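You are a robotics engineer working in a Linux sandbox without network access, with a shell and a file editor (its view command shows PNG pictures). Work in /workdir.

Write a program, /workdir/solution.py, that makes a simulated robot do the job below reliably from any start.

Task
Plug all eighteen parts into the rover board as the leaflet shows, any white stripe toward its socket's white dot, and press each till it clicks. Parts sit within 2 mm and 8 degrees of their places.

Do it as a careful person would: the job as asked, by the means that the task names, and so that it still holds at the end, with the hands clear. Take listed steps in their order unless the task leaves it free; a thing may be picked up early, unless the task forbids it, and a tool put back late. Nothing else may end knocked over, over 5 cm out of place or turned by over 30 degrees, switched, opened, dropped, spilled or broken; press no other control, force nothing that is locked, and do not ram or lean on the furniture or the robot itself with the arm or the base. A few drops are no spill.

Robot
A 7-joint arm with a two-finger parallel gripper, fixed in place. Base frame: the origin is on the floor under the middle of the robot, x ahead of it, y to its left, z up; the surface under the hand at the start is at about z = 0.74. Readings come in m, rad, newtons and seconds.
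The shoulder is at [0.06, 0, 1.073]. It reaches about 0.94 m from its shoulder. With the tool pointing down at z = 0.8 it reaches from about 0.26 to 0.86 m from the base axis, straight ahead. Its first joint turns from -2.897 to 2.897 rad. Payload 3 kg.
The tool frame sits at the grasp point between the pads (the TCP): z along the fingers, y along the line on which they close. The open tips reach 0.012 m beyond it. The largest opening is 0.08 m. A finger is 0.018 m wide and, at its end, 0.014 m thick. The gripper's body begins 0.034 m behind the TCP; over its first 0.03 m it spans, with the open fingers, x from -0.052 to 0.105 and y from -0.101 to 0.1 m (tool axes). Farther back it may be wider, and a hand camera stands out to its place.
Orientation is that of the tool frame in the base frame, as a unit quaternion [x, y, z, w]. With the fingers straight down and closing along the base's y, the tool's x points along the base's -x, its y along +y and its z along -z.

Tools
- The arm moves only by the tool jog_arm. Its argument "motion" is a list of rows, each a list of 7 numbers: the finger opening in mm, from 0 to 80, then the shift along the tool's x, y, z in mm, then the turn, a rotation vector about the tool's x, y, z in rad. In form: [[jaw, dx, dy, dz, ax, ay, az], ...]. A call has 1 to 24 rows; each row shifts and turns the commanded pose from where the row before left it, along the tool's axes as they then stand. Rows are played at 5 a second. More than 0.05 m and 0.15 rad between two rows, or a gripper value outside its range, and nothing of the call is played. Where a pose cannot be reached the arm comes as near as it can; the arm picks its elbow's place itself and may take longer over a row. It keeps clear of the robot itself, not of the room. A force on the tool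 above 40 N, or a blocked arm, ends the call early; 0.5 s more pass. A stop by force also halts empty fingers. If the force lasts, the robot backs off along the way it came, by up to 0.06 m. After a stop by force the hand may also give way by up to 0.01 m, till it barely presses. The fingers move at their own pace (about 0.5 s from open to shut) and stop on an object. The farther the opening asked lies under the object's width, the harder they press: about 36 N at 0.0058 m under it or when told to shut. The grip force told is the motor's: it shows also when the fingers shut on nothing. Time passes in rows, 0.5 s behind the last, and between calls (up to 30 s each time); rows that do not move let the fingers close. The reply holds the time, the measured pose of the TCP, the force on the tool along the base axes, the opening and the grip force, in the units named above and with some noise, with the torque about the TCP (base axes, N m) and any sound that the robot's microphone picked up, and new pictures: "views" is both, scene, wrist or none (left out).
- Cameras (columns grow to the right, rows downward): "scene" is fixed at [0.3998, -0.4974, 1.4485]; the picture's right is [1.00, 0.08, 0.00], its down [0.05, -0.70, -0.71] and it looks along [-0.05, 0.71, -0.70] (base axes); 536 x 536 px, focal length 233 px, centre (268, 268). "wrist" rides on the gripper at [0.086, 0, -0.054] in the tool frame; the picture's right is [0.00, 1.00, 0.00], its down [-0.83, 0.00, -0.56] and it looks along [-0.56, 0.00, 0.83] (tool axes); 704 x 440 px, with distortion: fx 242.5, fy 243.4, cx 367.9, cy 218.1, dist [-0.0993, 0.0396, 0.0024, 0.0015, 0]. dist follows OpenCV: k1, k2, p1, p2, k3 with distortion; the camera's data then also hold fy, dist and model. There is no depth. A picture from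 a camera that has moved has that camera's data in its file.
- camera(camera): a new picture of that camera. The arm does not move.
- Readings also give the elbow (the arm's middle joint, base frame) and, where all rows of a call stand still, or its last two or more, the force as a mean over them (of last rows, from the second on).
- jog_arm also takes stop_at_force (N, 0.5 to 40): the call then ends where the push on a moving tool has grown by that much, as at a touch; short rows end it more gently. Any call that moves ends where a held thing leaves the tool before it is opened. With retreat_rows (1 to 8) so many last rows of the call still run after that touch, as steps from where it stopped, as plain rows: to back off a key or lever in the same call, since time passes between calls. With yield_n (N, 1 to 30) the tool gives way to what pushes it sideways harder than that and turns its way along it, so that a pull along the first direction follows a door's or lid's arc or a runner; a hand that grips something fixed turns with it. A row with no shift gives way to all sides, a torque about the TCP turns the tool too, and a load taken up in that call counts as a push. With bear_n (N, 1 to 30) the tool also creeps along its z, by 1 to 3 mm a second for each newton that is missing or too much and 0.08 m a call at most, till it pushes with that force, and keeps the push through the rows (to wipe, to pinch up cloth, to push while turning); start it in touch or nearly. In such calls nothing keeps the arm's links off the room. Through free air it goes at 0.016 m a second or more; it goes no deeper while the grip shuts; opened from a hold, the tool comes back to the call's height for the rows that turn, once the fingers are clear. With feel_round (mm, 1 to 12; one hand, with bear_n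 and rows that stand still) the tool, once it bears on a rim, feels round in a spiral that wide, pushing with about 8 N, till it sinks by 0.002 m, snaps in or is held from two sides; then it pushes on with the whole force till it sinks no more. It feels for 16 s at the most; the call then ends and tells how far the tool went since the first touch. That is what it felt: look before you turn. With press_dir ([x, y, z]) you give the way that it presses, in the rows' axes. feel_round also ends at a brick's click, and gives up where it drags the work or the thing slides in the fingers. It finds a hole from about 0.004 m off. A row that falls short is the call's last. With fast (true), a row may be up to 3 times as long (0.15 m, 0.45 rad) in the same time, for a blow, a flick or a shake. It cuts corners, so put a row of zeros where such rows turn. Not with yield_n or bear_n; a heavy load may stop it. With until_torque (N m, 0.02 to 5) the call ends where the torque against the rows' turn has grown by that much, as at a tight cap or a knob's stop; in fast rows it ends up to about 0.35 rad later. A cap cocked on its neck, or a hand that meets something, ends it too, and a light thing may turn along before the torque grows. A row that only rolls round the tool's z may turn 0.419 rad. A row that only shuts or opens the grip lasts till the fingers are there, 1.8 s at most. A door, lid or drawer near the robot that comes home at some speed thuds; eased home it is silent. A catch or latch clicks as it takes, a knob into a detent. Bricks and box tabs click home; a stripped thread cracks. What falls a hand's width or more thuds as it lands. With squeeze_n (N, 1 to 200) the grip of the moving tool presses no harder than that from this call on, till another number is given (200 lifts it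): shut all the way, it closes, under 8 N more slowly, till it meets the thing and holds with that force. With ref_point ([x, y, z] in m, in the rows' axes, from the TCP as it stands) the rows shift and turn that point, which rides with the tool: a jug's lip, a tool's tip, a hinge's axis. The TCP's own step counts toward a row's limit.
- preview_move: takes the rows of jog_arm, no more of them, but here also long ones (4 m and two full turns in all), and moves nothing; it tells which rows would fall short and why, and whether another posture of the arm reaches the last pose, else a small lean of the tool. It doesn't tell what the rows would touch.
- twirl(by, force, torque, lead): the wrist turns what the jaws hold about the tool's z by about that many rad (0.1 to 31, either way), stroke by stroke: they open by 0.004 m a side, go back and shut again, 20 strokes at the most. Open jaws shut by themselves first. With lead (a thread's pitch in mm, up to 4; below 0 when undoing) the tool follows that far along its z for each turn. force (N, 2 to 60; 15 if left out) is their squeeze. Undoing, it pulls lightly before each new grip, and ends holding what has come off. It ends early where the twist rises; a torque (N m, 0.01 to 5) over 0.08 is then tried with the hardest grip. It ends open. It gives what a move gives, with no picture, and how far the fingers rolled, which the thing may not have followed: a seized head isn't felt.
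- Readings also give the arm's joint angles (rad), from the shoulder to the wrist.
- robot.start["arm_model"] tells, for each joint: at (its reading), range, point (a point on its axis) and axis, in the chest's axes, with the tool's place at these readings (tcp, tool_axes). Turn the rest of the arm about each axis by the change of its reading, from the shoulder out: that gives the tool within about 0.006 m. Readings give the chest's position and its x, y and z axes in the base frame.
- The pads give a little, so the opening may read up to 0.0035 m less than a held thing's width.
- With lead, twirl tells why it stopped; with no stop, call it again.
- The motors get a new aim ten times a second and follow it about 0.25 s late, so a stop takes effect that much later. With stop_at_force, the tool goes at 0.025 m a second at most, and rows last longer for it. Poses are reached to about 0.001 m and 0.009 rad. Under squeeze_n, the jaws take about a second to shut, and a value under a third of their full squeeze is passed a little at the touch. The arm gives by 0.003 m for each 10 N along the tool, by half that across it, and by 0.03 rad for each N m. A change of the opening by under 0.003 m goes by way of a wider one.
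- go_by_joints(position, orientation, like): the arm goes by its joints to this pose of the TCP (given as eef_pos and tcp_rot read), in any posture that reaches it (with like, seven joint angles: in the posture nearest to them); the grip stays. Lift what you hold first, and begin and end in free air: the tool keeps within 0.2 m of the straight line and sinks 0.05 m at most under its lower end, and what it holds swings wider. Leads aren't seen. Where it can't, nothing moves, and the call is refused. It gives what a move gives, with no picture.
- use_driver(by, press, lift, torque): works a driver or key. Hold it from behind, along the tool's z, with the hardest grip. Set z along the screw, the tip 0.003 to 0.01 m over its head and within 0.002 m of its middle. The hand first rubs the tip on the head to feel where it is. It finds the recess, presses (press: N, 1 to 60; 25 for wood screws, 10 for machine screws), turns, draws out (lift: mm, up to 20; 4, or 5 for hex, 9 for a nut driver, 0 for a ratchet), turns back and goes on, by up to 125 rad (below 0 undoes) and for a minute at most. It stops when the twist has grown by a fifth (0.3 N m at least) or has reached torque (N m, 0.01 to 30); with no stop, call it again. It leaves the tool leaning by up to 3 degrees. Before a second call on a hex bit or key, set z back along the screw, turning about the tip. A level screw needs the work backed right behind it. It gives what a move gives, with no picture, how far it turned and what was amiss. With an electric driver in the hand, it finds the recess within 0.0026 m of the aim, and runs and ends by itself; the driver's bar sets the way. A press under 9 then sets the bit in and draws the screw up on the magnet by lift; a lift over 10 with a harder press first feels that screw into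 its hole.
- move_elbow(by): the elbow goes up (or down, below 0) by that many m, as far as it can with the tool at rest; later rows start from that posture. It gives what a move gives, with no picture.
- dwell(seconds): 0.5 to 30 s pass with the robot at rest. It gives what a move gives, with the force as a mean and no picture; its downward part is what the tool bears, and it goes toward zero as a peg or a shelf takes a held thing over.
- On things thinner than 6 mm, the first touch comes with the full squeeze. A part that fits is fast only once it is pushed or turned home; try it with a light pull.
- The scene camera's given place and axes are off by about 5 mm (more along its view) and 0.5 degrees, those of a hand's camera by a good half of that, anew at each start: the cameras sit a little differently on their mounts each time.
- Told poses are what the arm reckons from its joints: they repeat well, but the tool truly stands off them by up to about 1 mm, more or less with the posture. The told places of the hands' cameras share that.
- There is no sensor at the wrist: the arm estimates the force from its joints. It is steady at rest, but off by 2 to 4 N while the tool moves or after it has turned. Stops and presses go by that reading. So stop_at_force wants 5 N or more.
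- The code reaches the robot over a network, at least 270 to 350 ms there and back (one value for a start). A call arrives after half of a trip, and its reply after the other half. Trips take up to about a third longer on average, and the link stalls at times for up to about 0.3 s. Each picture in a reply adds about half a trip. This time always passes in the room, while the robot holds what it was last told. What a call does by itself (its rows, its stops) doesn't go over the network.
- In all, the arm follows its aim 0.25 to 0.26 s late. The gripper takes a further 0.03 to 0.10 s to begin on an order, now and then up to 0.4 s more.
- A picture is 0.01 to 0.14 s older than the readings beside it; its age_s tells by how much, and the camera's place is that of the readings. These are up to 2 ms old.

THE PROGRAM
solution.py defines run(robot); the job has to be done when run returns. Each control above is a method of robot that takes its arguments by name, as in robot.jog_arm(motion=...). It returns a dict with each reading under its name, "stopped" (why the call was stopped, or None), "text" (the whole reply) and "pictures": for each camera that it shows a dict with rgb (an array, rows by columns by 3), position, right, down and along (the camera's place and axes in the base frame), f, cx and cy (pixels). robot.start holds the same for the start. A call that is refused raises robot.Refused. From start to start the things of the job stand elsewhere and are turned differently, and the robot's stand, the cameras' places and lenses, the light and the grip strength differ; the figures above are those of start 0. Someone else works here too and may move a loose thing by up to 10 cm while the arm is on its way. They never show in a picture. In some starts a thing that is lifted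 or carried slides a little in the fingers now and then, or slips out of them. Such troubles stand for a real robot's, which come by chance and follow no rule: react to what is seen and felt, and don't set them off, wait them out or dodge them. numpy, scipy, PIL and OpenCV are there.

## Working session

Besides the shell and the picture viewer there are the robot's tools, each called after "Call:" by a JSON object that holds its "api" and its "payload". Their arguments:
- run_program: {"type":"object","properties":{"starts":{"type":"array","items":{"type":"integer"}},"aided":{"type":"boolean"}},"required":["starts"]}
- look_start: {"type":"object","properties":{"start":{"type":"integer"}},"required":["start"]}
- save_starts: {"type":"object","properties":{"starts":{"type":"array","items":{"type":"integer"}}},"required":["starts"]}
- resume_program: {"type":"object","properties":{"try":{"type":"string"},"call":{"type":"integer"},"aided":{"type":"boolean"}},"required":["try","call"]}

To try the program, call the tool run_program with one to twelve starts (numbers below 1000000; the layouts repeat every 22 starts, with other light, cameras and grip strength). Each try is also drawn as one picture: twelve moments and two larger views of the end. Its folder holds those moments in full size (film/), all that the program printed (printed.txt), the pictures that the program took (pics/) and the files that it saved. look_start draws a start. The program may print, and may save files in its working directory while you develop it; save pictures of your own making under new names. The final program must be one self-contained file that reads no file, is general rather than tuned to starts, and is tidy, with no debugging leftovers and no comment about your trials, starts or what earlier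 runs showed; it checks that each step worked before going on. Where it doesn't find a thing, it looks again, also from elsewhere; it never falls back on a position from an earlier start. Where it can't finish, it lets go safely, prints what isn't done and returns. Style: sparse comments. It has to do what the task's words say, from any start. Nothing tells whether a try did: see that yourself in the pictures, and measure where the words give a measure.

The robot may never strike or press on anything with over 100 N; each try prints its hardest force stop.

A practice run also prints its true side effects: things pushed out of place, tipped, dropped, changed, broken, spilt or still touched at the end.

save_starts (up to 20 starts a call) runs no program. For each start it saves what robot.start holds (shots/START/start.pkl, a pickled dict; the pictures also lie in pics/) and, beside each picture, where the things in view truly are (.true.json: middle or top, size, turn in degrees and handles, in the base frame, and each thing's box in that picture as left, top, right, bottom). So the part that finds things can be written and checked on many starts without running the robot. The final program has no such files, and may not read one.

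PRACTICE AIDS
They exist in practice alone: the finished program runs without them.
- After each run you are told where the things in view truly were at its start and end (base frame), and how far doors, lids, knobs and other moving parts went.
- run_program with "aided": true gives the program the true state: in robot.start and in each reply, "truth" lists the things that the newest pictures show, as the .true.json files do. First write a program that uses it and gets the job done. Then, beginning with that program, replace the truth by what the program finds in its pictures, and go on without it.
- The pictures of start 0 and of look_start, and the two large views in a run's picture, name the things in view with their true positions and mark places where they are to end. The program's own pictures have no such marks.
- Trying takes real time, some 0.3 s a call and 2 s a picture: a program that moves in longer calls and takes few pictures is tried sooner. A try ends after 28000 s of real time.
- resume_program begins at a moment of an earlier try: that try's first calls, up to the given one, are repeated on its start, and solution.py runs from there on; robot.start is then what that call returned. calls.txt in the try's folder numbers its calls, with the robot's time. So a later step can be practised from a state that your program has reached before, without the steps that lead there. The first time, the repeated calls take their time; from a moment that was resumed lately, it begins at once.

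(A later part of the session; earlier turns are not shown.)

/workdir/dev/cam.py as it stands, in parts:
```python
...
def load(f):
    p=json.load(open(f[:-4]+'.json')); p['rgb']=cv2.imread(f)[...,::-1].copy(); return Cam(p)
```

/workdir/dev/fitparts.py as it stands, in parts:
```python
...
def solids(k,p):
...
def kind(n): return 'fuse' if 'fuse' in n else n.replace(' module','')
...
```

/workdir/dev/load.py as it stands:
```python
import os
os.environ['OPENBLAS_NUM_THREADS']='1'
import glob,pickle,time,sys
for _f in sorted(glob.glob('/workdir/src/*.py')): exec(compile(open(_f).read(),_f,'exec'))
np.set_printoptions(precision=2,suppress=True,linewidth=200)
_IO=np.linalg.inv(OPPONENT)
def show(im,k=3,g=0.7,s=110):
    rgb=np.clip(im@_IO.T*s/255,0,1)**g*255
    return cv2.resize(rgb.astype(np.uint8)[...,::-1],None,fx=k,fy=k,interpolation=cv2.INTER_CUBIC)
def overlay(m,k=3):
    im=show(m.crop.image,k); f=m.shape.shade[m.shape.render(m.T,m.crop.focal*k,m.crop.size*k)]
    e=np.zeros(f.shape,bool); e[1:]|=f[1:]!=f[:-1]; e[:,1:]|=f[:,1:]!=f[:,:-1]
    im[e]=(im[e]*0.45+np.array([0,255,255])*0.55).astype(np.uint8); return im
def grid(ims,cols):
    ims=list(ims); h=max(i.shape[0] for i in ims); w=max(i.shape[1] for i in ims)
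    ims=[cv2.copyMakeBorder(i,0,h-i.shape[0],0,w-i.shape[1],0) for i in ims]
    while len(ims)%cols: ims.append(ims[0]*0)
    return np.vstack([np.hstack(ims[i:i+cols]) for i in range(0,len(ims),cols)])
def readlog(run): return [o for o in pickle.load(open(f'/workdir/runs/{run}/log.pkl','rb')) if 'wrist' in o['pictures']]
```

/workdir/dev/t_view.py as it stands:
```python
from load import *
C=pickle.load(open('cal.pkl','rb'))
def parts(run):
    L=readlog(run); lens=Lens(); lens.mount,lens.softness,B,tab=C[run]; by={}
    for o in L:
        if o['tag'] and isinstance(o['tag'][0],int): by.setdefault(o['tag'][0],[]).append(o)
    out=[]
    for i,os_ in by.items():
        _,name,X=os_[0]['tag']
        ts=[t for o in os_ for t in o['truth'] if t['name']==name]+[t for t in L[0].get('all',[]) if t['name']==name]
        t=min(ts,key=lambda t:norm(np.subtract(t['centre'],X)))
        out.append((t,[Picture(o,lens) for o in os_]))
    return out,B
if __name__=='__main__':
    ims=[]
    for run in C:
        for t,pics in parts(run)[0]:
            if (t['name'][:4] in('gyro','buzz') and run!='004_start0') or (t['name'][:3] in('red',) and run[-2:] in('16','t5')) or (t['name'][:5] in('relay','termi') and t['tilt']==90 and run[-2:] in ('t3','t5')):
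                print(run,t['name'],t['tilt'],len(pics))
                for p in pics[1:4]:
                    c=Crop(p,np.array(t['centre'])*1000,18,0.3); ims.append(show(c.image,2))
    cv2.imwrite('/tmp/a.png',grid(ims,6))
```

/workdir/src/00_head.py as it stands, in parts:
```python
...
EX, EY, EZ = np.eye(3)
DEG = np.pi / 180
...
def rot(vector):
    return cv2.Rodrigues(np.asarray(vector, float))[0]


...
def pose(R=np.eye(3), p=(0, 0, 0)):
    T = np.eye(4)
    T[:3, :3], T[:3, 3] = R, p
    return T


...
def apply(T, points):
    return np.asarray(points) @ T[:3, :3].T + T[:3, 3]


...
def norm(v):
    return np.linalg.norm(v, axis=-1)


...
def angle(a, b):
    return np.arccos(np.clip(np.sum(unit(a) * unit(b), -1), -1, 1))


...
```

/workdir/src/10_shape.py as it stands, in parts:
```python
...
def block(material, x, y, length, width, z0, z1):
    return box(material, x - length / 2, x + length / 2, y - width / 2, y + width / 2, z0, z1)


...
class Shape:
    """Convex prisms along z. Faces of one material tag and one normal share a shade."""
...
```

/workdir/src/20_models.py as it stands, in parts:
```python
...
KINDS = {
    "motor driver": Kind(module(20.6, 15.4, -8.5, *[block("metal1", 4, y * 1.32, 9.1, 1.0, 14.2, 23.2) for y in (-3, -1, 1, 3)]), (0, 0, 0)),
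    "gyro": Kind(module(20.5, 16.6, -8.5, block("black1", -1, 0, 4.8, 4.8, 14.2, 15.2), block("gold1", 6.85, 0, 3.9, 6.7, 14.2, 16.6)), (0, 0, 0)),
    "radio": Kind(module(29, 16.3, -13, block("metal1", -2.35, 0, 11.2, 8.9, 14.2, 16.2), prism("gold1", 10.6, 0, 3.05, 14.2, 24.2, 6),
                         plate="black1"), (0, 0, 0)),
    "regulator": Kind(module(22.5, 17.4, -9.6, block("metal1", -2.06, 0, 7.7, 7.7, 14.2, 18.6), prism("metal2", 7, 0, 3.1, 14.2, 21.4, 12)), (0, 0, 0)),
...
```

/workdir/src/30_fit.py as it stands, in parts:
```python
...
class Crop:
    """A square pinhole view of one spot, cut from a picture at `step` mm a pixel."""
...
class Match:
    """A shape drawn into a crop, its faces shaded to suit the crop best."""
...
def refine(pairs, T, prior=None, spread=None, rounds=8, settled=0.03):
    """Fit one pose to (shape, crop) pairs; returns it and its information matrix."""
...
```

View /tmp/a.png

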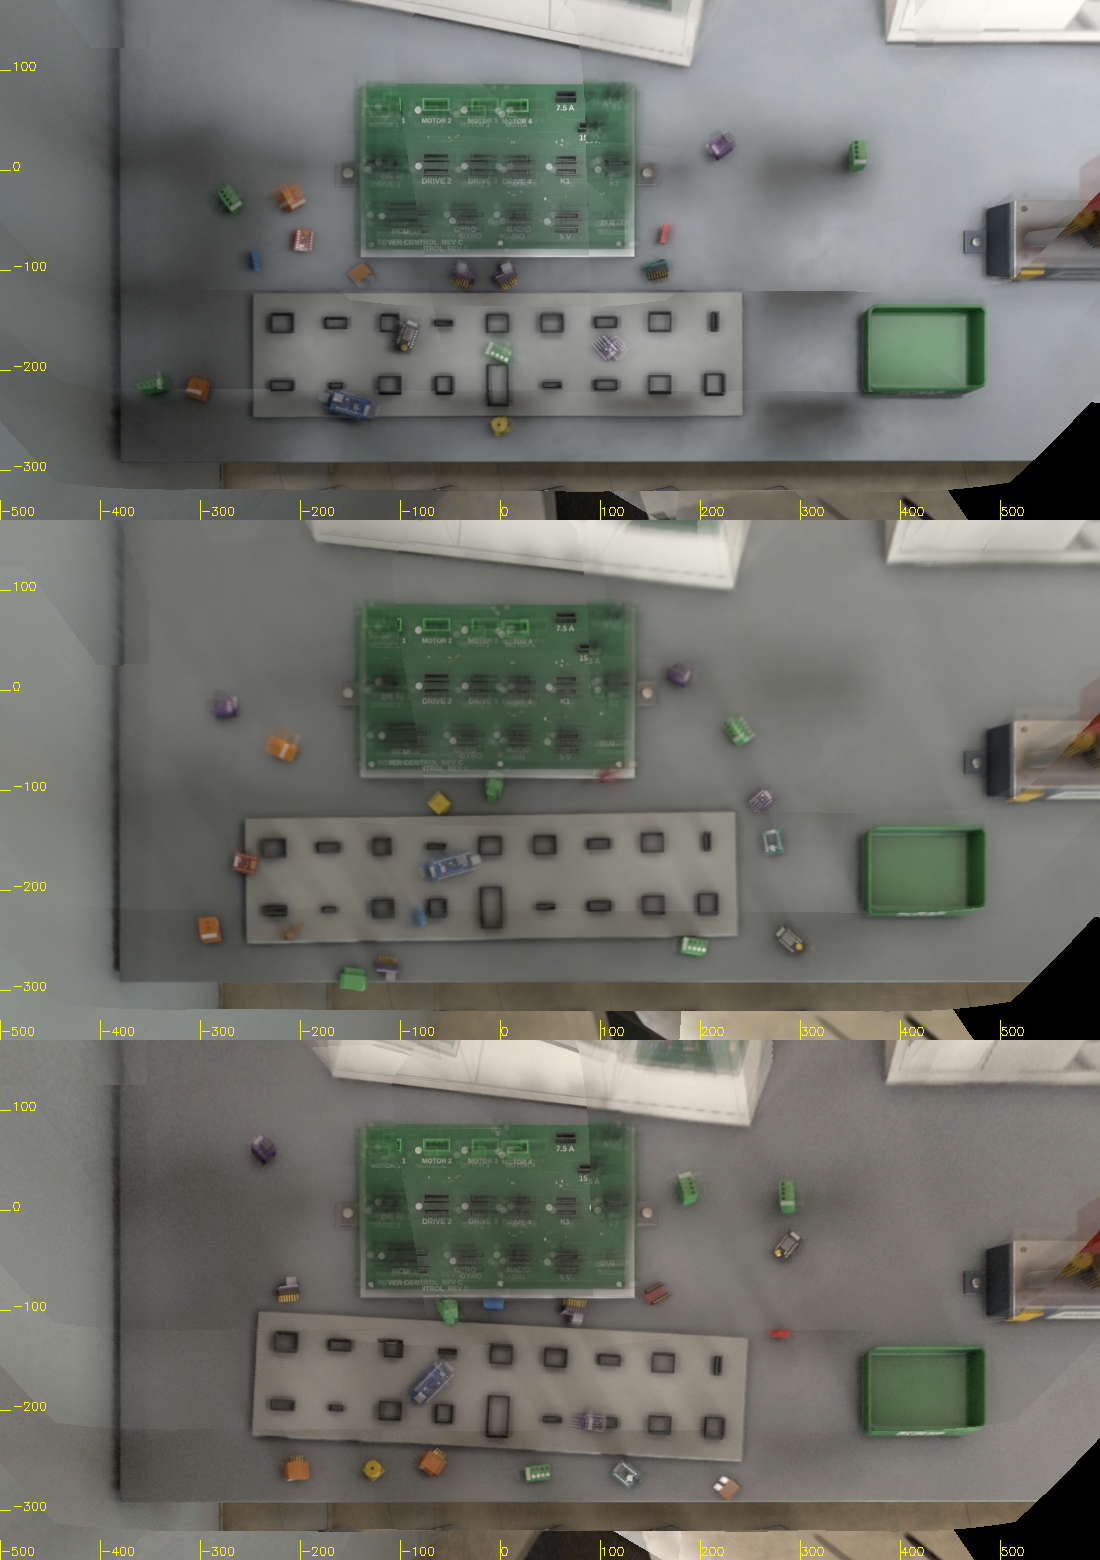

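```bash
cd /workdir
cd dev; cat > t_ref.py <<'EOF'
from t_view import *
def cost(sh,T,cs): return sum(np.log1p(Match(sh,T,c).misfit)[c.valid].sum() for c in cs)
def work(run):
    out=[]
    for t,pics in parts(run)[0]:
        lens=pics[0].lens; lens.softness=.85; lens.gain=(C[run][3].mean()/C[run][3]).astype(np.float32)
        k=t['name'].replace(' module',''); sh=KINDS[k].shape; X=np.array(t['centre'])*1000; pics=pics[::max(1,len(pics)//5)][:6]
        co=[Crop(q,X,sh.radius+6,0.8) for q in pics[:4]]; fi=[Crop(q,X,sh.radius+4,0.4) for q in pics]; tl=t['tilt']*DEG; best=[]
        for ax in (np.arange(0,360,30)*DEG if t['tilt']>3 else [0]):
            R=rot(np.array([np.cos(ax),np.sin(ax),0])*tl)
            for y in ([np.arctan2(R[1,0],R[0,0])] if abs(R[2,0])<0.9 else np.arctan2(R[1,1],R[0,1])+np.arange(4)*np.pi/2):
                T=pose(rot(EZ*(t['yaw']*DEG-y))@R,X); T,_=refine([(sh,c) for c in co],T,T,[1,1,1,.2,.2,.2],rounds=6); best.append((cost(sh,T,co),len(best),T))
        T=min(best)[2]; T,_=refine([(sh,c) for c in fi],T,rounds=10); col=[]
        for c in fi:
            m=Match(sh,T,c); area=m.cover.sum((0,1))
            for j,u in enumerate(m.used[1:]):
                pure=(m.cover[...,j+1]>0.75*m.cover[...,j+1].max())&c.valid
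                if m.cover[...,j+1].max()>.45 and pure.any(): col.append((sh.material[u],area[j+1]*.16,c.image[pure].mean(0)))
        out.append(dict(run=run,t=t,kind=k,T=T,col=col)); print(run,k,len(pics),t['tilt'],round(np.degrees(angle(T[:3,2],EZ))),(T[:3,3]-X).round(1),flush=True) if abs(np.degrees(angle(T[:3,2],EZ))-t['tilt'])>4 or norm(T[:3,3]-X)>2 else 0
    return out
if __name__=='__main__':
    import multiprocessing as mp
    R=sum(mp.Pool(2).map(work,list(C),1),[]); pickle.dump(R,open('ref.pkl','wb'))
    import collections
    S=collections.defaultdict(list)
    for r in R:
        for mat,area,c in r['col']: S[(r['kind'] if mat=='key' else '*',mat)].append((area,np.log(c[0]+.05),*(c[1:]/(c[0]+.1))))
    for k,v in sorted(S.items()):
        v=np.array(v); w=v[:,0]; sat=norm(v[:,2:]); m=np.average(v[:,2:],0,w); h0=np.arctan2(m[1],m[0]); hue=(np.arctan2(v[:,3],v[:,2])-h0+np.pi)%(2*np.pi)-np.pi
        q=lambda x:np.quantile(x,[.05,.5,.95],weights=w,method='inverted_cdf')
        print(k,len(v),'L',q(v[:,1]),'sat',q(sat),'hue',round(np.degrees(h0)),np.degrees(q(hue)).round())
EOF
time python3 t_ref.py
```

```text
006_start16 motor driver 6 0 5 [1.4 1.  0.8]
004_start0 motor driver 6 0 5 [ 0.6 -0.1  0.6]
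004_start0 motor driver 6 0 5 [ 0.8 -0.9  0.5]
004_start0 brown fuse 1 0 18 [ 0.1  1.1 -8.8]
006_start17 motor driver 2 0 2 [-2.3  0.3  0.9]
006_start14 regulator 5 0 9 [-0.5  0.2 -0.6]
006_start14 motor driver 6 0 5 [0.8 1.5 0.4]
006_start13 terminal plug 1 0 1 [-2.5 -3.5  2.9]
('*', 'black') 771 L [-1.45 -0.87 -0.3 ] sat [0.01 0.05 0.22] hue 71 [-144.  -19.   78.]
('*', 'gold') 455 L [-1.21 -0.35  0.37] sat [0.09 0.33 0.47] hue 68 [-9.  1.  6.]
('*', 'metal') 1286 L [-0.95 -0.16  0.58] sat [0.01 0.04 0.21] hue -31 [-99.  54. 154.]
('*', 'white') 433 L [0.33 0.66 0.87] sat [0.02 0.04 0.08] hue 64 [-23.  -3.  23.]
('blue fuse', 'key') 73 L [-0.62 -0.09  0.39] sat [0.21 0.37 0.47] hue -115 [-2.  0.  3.]
('brown fuse', 'key') 82 L [-0.92 -0.29 -0.05] sat [0.16 0.36 0.44] hue 53 [-3. -0.  2.]
('buzzer', 'key') 260 L [-0.52  0.11  0.35] sat [0.35 0.45 0.52] hue 76 [-2. -0.  3.]
('controller', 'key') 72 L [-0.63 -0.29  0.04] sat [0.15 0.28 0.4 ] hue -107 [-3. -0.  7.]
('gyro', 'key') 76 L [-0.71 -0.25  0.07] sat [0.24 0.42 0.6 ] hue 34 [-2. -0.  3.]
('motor driver', 'key') 331 L [-0.76 -0.25  0.16] sat [0.07 0.16 0.26] hue -45 [-9.  0. 21.]
('red fuse', 'key') 99 L [-0.82 -0.19  0.16] sat [0.33 0.55 0.66] hue 32 [-1. -0.  2.]
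('regulator', 'key') 85 L [-0.89 -0.26  0.08] sat [0.03 0.21 0.35] hue -153 [-137.    1.    3.]
('relay', 'key') 198 L [-0.64 -0.05  0.16] sat [0.33 0.5  0.62] hue 53 [-4. -0.  2.]
('terminal plug', 'key') 468 L [-0.81 -0.07  0.18] sat [0.19 0.27 0.35] hue 149 [-7. -0.  6.]
real	0m46.726s
user	1m19.281s
sys	0m3.165s
```

```bash
cd /workdir/dev; cat > fitparts2.py <<'EOF'
from fitparts import *
import fitparts, multiprocessing as mp
base=dict(z0=6.05,z1=12.3,z2=14.2,hl=18.7,hw=3.2,sl=3.2,sw=9.2)
P={'motor driver':dict(base,L=20.6,W=15.4,sx=-8.5,x=4,l=9.1,w=8.9,t=1.0,H=23.2,hb=15.7),
 'gyro':dict(base,L=20.5,W=16.6,sx=-8.5,cx=-1,c=4.8,x=6.85,l=3.9,w=6.7,H=16.6),
 'radio':dict(base,L=29,W=16.3,sx=-13,cx=-2.35,cl=11.2,cw=8.9,ch=16.2,x=10.6,r=3.05,H=24.2),
 'regulator':dict(base,L=22.5,W=17.4,sx=-9.6,cx=-2.06,cl=7.7,cw=7.7,ch=18.6,x=7,r=3.1,H=21.4),
 'controller':dict(base,L=44.6,W=18.6,hl=38.65,sx=-20.5,cx=1.7,c=5.6,bx=-10.8,bl=3.8,bw=5.65,bh=15.7,x=18.8,l=8.2,w=7.5,H=17.7),
 'relay':dict(z0=6.3,L=19.4,W=15.5,H=22,sx=-7.45,sl=3.1,sw=13.3),
 'terminal plug':dict(z0=6.4,L=22.5,W=12.5,H=20.1,fl=18.8,fw=5.7,sx=-9.1,sl=3.1,sw=11.1,x=-4.43,d=4.39,ys=-3,yb=3,r=1.8,b=3),
 'fuse':dict(z0=6.8,L=18.4,W=5,H=19.1,x=4.6,l=5.3),
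 'buzzer':dict(z0=6.4,z1=9.2,L=15.5,W=15.5,r=7.3,H=18,hr=1.6)}
def sol(k,p): return solids(k,p)+([block('metal2',p['x'],0,p['l'],p['w'],p['z2'],p['hb'])] if k=='motor driver' else [])
R=pickle.load(open('ref.pkl','rb'))
def work(k):
    use=[]; p=dict(P[k]); O=np.array([0,0,p['H']/2]); sh=Shape(sol(k,p),O); txt=''
    for run in ['004_start0','006_start13','006_start5','006_start3','006_start17']:
        if len(use)>=8: break
        n=0
        for (t,pics),r in zip(parts(run)[0],[r for r in R if r['run']==run]):
            if kind(t['name'])!=k or len(pics)<5 or (t['tilt']==0 and n>=2): continue
            n+=t['tilt']==0; pics[0].lens.softness=.85; T=r['T'].copy(); flat=t['tilt']==0
            if flat: T[:3,:3]=rot(EZ*np.arctan2(T[1,0],T[0,0]))
            use.append([T,[Crop(q,T[:3,3],sh.radius+4,0.38) for q in pics[::max(1,len(pics)//5)][:5]],t,flat])
    keys=list(p)
    for it in range(5):
        for u in use: u[0],_=refine([(sh,c) for c in u[1]],u[0],u[0],[9,9,9,.001,.001,1] if u[3] else [9,9,9,1,1,1],rounds=4)
        def res(p):
            s=Shape(sol(k,p),O); return np.concatenate([(Match(s,T,c).error/(0.04+0.06*c.image[...,:1])).ravel() for T,fi,_,_ in use for c in fi])
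        r=res(p); J=np.array([(res({**p,q:p[q]+.2})-res({**p,q:p[q]-.2}))/.4 for q in keys],np.float32).T
        w=1/(1+r*r/4); d=np.clip(1.4*np.linalg.solve(J.T@(J*w[:,None])+np.eye(len(keys))*20,J.T@(r*w)),-.6,.6)
        for q,e in zip(keys,d): p[q]-=e
        sh=Shape(sol(k,p),O)
    out=[]
    for T,fi,t,f in use:
        T2,_=refine([(sh,c) for c in fi],T,rounds=10); out.append((t['tilt'],round(np.degrees(angle(T2[:3,2],EZ)),1),round(apply(T,sh.points)[:,2].min(),1)))
    print(k,{q:round(float(v),2) for q,v in p.items()},'\n    ',' '.join('%d/%.1f/%.1f'%o for o in out),flush=True)
    if k=='motor driver': cv2.imwrite('/tmp/a.png',grid([overlay(Match(sh,T,c),3) for T,fi,_,_ in use[:4] for c in fi],5))
mp.Pool(2).map(work,list(P),1)
EOF
time python3 fitparts2.py
```

```text
gyro {'z0': 5.96, 'z1': 11.88, 'z2': 14.15, 'hl': 18.99, 'hw': 3.2, 'sl': 3.37, 'sw': 9.28, 'L': 20.48, 'W': 16.61, 'sx': -8.48, 'cx': -0.92, 'c': 4.89, 'x': 7.03, 'l': 3.97, 'w': 6.79, 'H': 16.52} 
     0/0.5/740.0 0/0.3/740.5 169/169.0/739.9 0/0.4/747.3
motor driver {'z0': 6.09, 'z1': 12.28, 'z2': 14.27, 'hl': 19.06, 'hw': 3.43, 'sl': 3.16, 'sw': 9.21, 'L': 20.56, 'W': 15.22, 'sx': -8.53, 'x': 4.01, 'l': 9.07, 'w': 8.8, 't': 0.89, 'H': 23.07, 'hb': 15.09} 
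     90/91.3/739.9 0/0.2/746.7 0/0.6/746.9 90/90.3/740.2 90/90.3/739.9 0/0.6/747.0 0/0.7/747.1 83/83.6/740.3 0/0.1/740.2
radio {'z0': 6.1, 'z1': 11.87, 'z2': 14.15, 'hl': 19.16, 'hw': 3.44, 'sl': 3.28, 'sw': 9.31, 'L': 29.0, 'W': 16.4, 'sx': -12.99, 'cx': -2.04, 'cl': 11.89, 'cw': 8.93, 'ch': 16.16, 'x': 10.84, 'r': 3.03, 'H': 23.82} 
     0/0.0/740.1 0/0.5/747.2 63/62.4/740.5 0/0.3/740.4 0/0.7/740.3
regulator {'z0': 5.92, 'z1': 12.06, 'z2': 14.26, 'hl': 18.94, 'hw': 3.43, 'sl': 3.16, 'sw': 9.25, 'L': 22.6, 'W': 17.23, 'sx': -9.58, 'cx': -2.01, 'cl': 7.66, 'cw': 7.57, 'ch': 18.39, 'x': 6.99, 'r': 3.06, 'H': 21.17} 
     0/0.6/740.0 126/125.3/740.2 0/0.3/747.5 0/0.4/740.0 0/0.2/739.9
relay {'z0': 6.23, 'L': 19.46, 'W': 15.5, 'H': 22.03, 'sx': -7.3, 'sl': 3.28, 'sw': 13.3} 
     0/0.7/739.8 0/1.6/739.9 0/0.3/740.1 0/0.8/740.3 0/1.0/739.9 90/90.2/740.3 90/90.2/740.2 0/1.4/740.0 0/0.9/740.1
controller {'z0': 6.17, 'z1': 12.29, 'z2': 14.13, 'hl': 38.69, 'hw': 3.19, 'sl': 3.22, 'sw': 9.28, 'L': 44.48, 'W': 18.56, 'sx': -20.52, 'cx': 1.83, 'c': 5.69, 'bx': -11.03, 'bl': 3.77, 'bw': 5.76, 'bh': 15.63, 'x': 18.77, 'l': 8.3, 'w': 7.63, 'H': 17.62} 
     15/15.4/740.1 0/0.5/746.9 19/18.5/740.2 0/1.1/746.9 0/1.4/747.0
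fuse {'z0': 6.68, 'L': 18.4, 'W': 5.0, 'H': 19.0, 'x': 4.6, 'l': 5.28} 
     90/89.9/740.1 0/1.6/740.1 90/88.6/739.8 0/0.2/740.0 0/1.3/747.0 0/0.7/747.6 0/0.5/740.4 90/90.2/740.1 0/0.8/740.6
terminal plug {'z0': 6.44, 'L': 22.41, 'W': 12.5, 'H': 20.17, 'fl': 18.87, 'fw': 5.79, 'sx': -9.03, 'sl': 3.15, 'sw': 11.21, 'x': -4.4, 'd': 4.39, 'ys': -2.98, 'yb': 2.97, 'r': 1.65, 'b': 3.06} 
     0/0.8/740.2 0/0.6/747.3 0/0.1/740.4 0/0.9/747.5 101/100.9/740.4 90/88.6/740.0 0/0.5/740.7 51/51.4/740.5 0/0.4/740.5 0/0.5/740.7
buzzer {'z0': 6.55, 'z1': 9.25, 'L': 15.63, 'W': 15.69, 'r': 7.32, 'H': 18.02, 'hr': 1.56} 
     93/93.7/746.9 0/1.7/739.3 0/0.1/739.7 0/1.1/739.6 180/178.6/740.6
real	2m51.077s
user	5m12.216s
sys	0m17.814s
```

View /tmp/a.png

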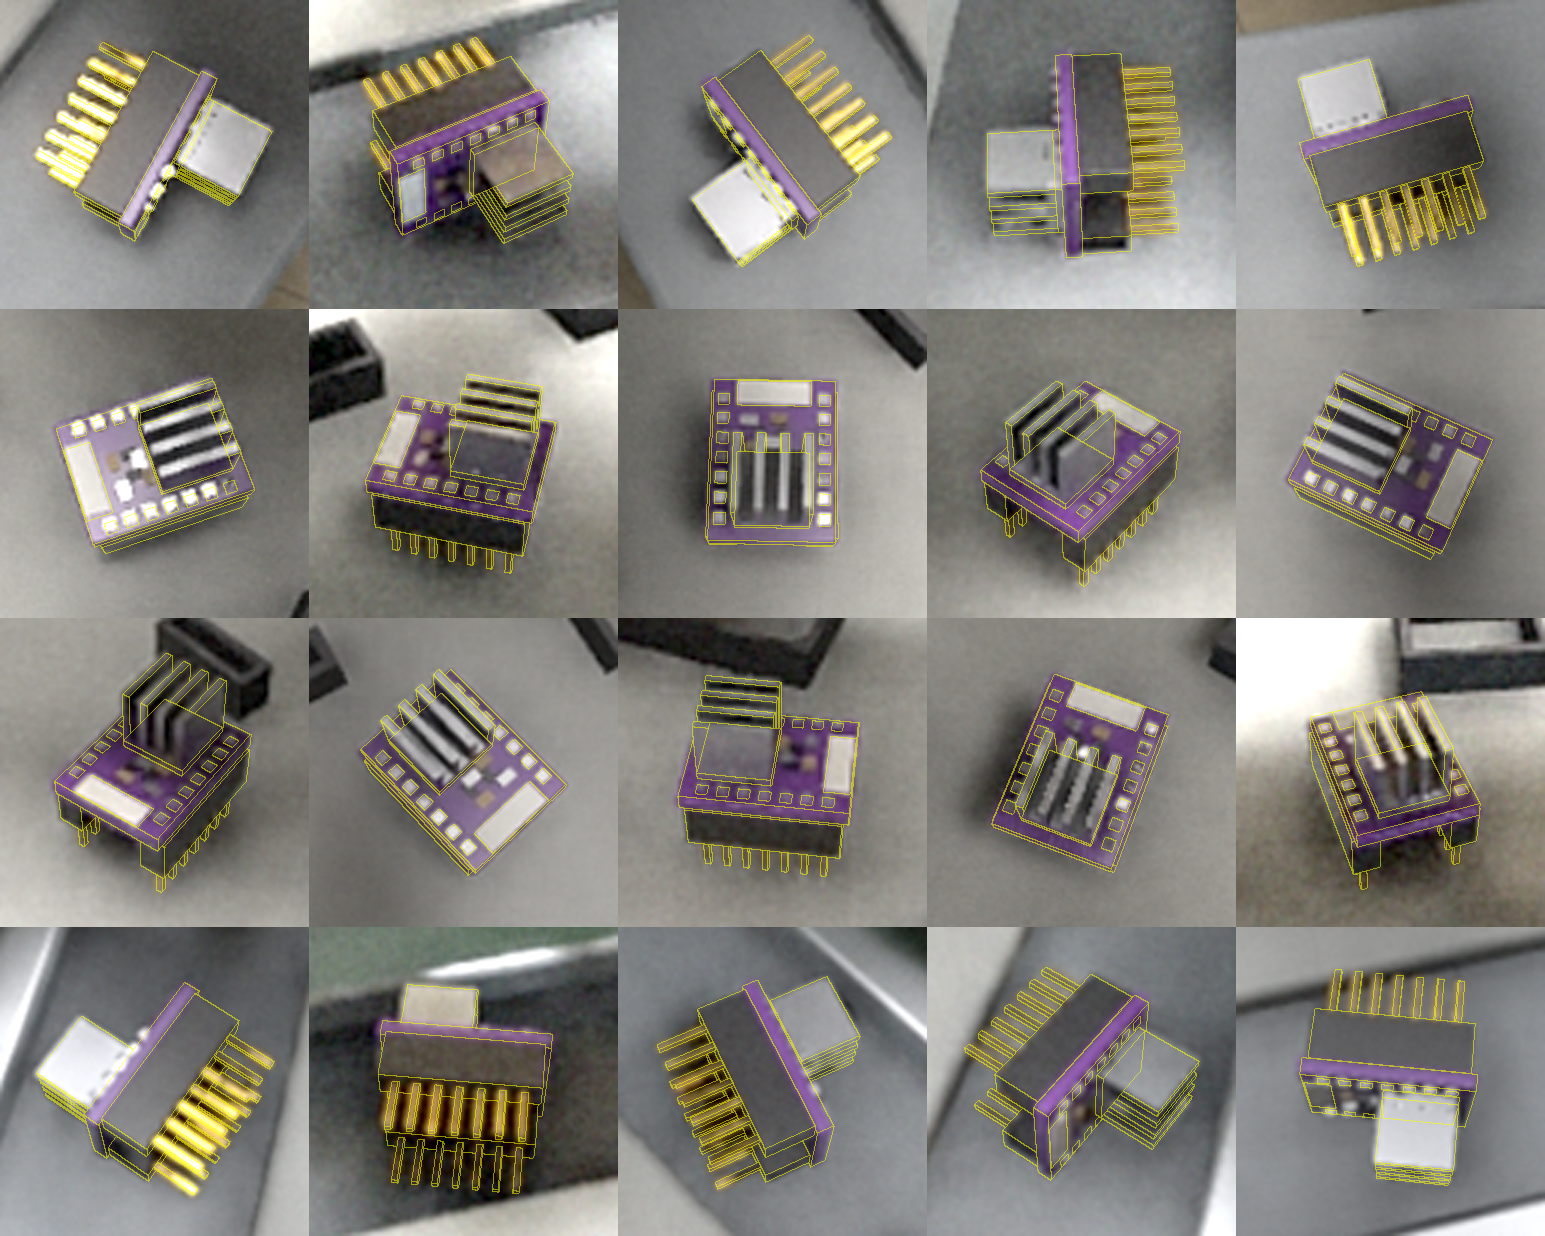

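```bash
cd /workdir; ls; ls src dev; wc -l src/*.py; cat src/00_head.py src/10_shape.py
```

```text
dev
pics
runs
shots
solution.py
src
start0
dev:
build.py
cal.pkl
cal0.pkl
calib0.py
calib1.py
cam.py
crops.py
fitboard.py
fitparts.py
fitparts2.py
load.py
mont.py
ref.pkl
t_board.py
t_cal.py
t_ins.py
t_ins2.py
t_mosaic.py
t_ref.py
t_view.py
x_collect.py
x_depth.py
x_insert.py
x_probe.py
xlib.py

src:
00_head.py
10_shape.py
20_models.py
30_fit.py
40_arm.py
50_board.py
   75 src/00_head.py
   83 src/10_shape.py
   69 src/20_models.py
  159 src/30_fit.py
   94 src/40_arm.py
  113 src/50_board.py
  593 total
"""Plug the eighteen parts into the rover board. Lengths are in mm, poses are 4 x 4 matrices."""
import itertools

import cv2
import numpy as np
from scipy.optimize import least_squares
from scipy.spatial import ConvexHull
from scipy.spatial.transform import Rotation

cv2.setNumThreads(1)
EX, EY, EZ = np.eye(3)
DEG = np.pi / 180


# ---------------------------------------------------------------- geometry

def rot(vector):
    return cv2.Rodrigues(np.asarray(vector, float))[0]


def rotvec(R):
    return Rotation.from_matrix(R[:3, :3]).as_rotvec()


def pose(R=np.eye(3), p=(0, 0, 0)):
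    T = np.eye(4)
    T[:3, :3], T[:3, 3] = R, p
    return T


def inv(T):
    return pose(T[:3, :3].T, -T[:3, 3] @ T[:3, :3])


def apply(T, points):
    return np.asarray(points) @ T[:3, :3].T + T[:3, 3]


def shifted(T, by):
    return pose(T[:3, :3], T[:3, 3] + by)


def twist(x):
    return pose(rot(x[3:]), x[:3])


def untwist(T):
    return np.r_[T[:3, 3], rotvec(T)]


def norm(v):
    return np.linalg.norm(v, axis=-1)


def unit(v):
    return v / np.maximum(norm(v), 1e-9)[..., None]


def angle(a, b):
    return np.arccos(np.clip(np.sum(unit(a) * unit(b), -1), -1, 1))


def ramp(x, zero, one):
    return np.clip((x - zero) / (one - zero), 0, 1)


def facing(direction):
    """Axes whose z is the given direction."""
    z = unit(np.asarray(direction, float))
    x = unit(np.cross(z, EZ if abs(z[2]) < 0.999 else EY))
    return np.c_[x, np.cross(z, x), z]


def blur(image, sigma):
    return cv2.GaussianBlur(image, (0, 0), sigma).reshape(image.shape)
# ---------------------------------------------------------------- solid models

def box(material, x0, x1, y0, y1, z0, z1):
    return material, np.array([[x0, y0], [x1, y0], [x1, y1], [x0, y1]], float), z0, z1


def block(material, x, y, length, width, z0, z1):
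    return box(material, x - length / 2, x + length / 2, y - width / 2, y + width / 2, z0, z1)


def prism(material, x, y, radius, z0, z1, sides=16, turn=0.0):
    a = turn + np.arange(sides) * 2 * np.pi / sides
    return material, np.c_[x + radius * np.cos(a), y + radius * np.sin(a)], z0, z1


def frame(material, x, y, length, width, wall, z0, z1):
    return [solid for s in (-0.5, 0.5) for solid in (
        block(material, x, y + s * (width - wall), length, wall, z0, z1),
        block(material, x + s * (length - wall), y, wall, width - 2 * wall, z0, z1))]


class Shape:
    """Convex prisms along z. Faces of one material tag and one normal share a shade."""

    def __init__(self, solids, origin=(0, 0, 0)):
        points, self.faces, normals, owner, shades, shade = [], [], [], [], {}, [0]
        for k, (material, outline, z0, z1) in enumerate(solids):
            n, first = len(outline), len(points)
            points += [(*xy, z) for z in (z0, z1) for xy in outline]
            faces = [(np.arange(n, 2 * n), EZ), (np.arange(n), -EZ)]
            for i in range(n if z1 - z0 > 0.25 else 0):
                j = (i + 1) % n
                dx, dy = unit(outline[j] - outline[i])
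                faces.append((np.array([i, j, j + n, i + n]), np.array([dy, -dx, 0])))
            for corners, normal in faces:
                self.faces.append(first + corners)
                normals.append(normal)
                owner.append(k)
                shade.append(shades.setdefault((material, *np.round(normal * 1.4)), len(shades) + 1))
        self.points = np.array(points) - origin
        self.normals, self.owner, self.shade = np.array(normals), np.array(owner), np.array(shade)
        self.offsets = np.sum(self.normals * self.points[[f[0] for f in self.faces]], 1)
        self.material = ["none"] + [key[0].rstrip("0123456789") for key in shades]
        self.tags = [s[0] for s in solids]
        self.lo = np.array([[*s[1].min(0), s[2]] for s in solids]) - origin
        self.hi = np.array([[*s[1].max(0), s[3]] for s in solids]) - origin
        self.below = self.hi[:, None] <= self.lo[None] + 0.02
        self.radius = norm(self.points).max()
        self.orders = {}

    def order(self, eye):
        """Faces from back to front."""
        over, under = eye > self.lo, eye < self.hi
        key = over.tobytes() + under.tobytes()
        if key not in self.orders:
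            above = self.below.transpose(1, 0, 2)
            hides = ~((above & ~over[:, None]) | (self.below & ~under[:, None])).any(2)
            hides &= (above | self.below).any(2) | np.tri(len(hides), k=-1, dtype=bool)
            level = np.zeros(len(hides))
            for _ in hides:
                level, before = (hides * (level + 1)).max(1), level
                if (level == before).all():
                    break
            self.orders[key] = np.argsort(level[self.owner], kind="stable")
        return self.orders[key]

    def render(self, T, focal, size):
        """Face numbers, from 1, as a pinhole camera sees them with the shape at T."""
        eye = inv(T)[:3, 3]
        P = apply(T, self.points)
        pixels = np.round((P[:, :2] / P[:, 2:] * focal + (size - 1) / 2) * 16).astype(np.int32)
        image = np.zeros((size, size), np.uint16)
        order = self.order(eye)
        for k in order[(self.normals @ eye > self.offsets)[order]].tolist():
            cv2.fillConvexPoly(image, pixels[self.faces[k]], k + 1, 8, 4)
        return image

    def depth(self, T, faces, rays):
        k = faces.astype(int) - 1
        normals = self.normals @ T[:3, :3].T
        along = np.minimum(np.sum(normals[k] * rays, -1), -1e-3)
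        depth = (self.offsets + normals @ T[:3, 3])[k] / along
        return np.where(faces > 0, np.clip(depth, T[2, 3] - self.radius, T[2, 3] + self.radius), 1e4)
```

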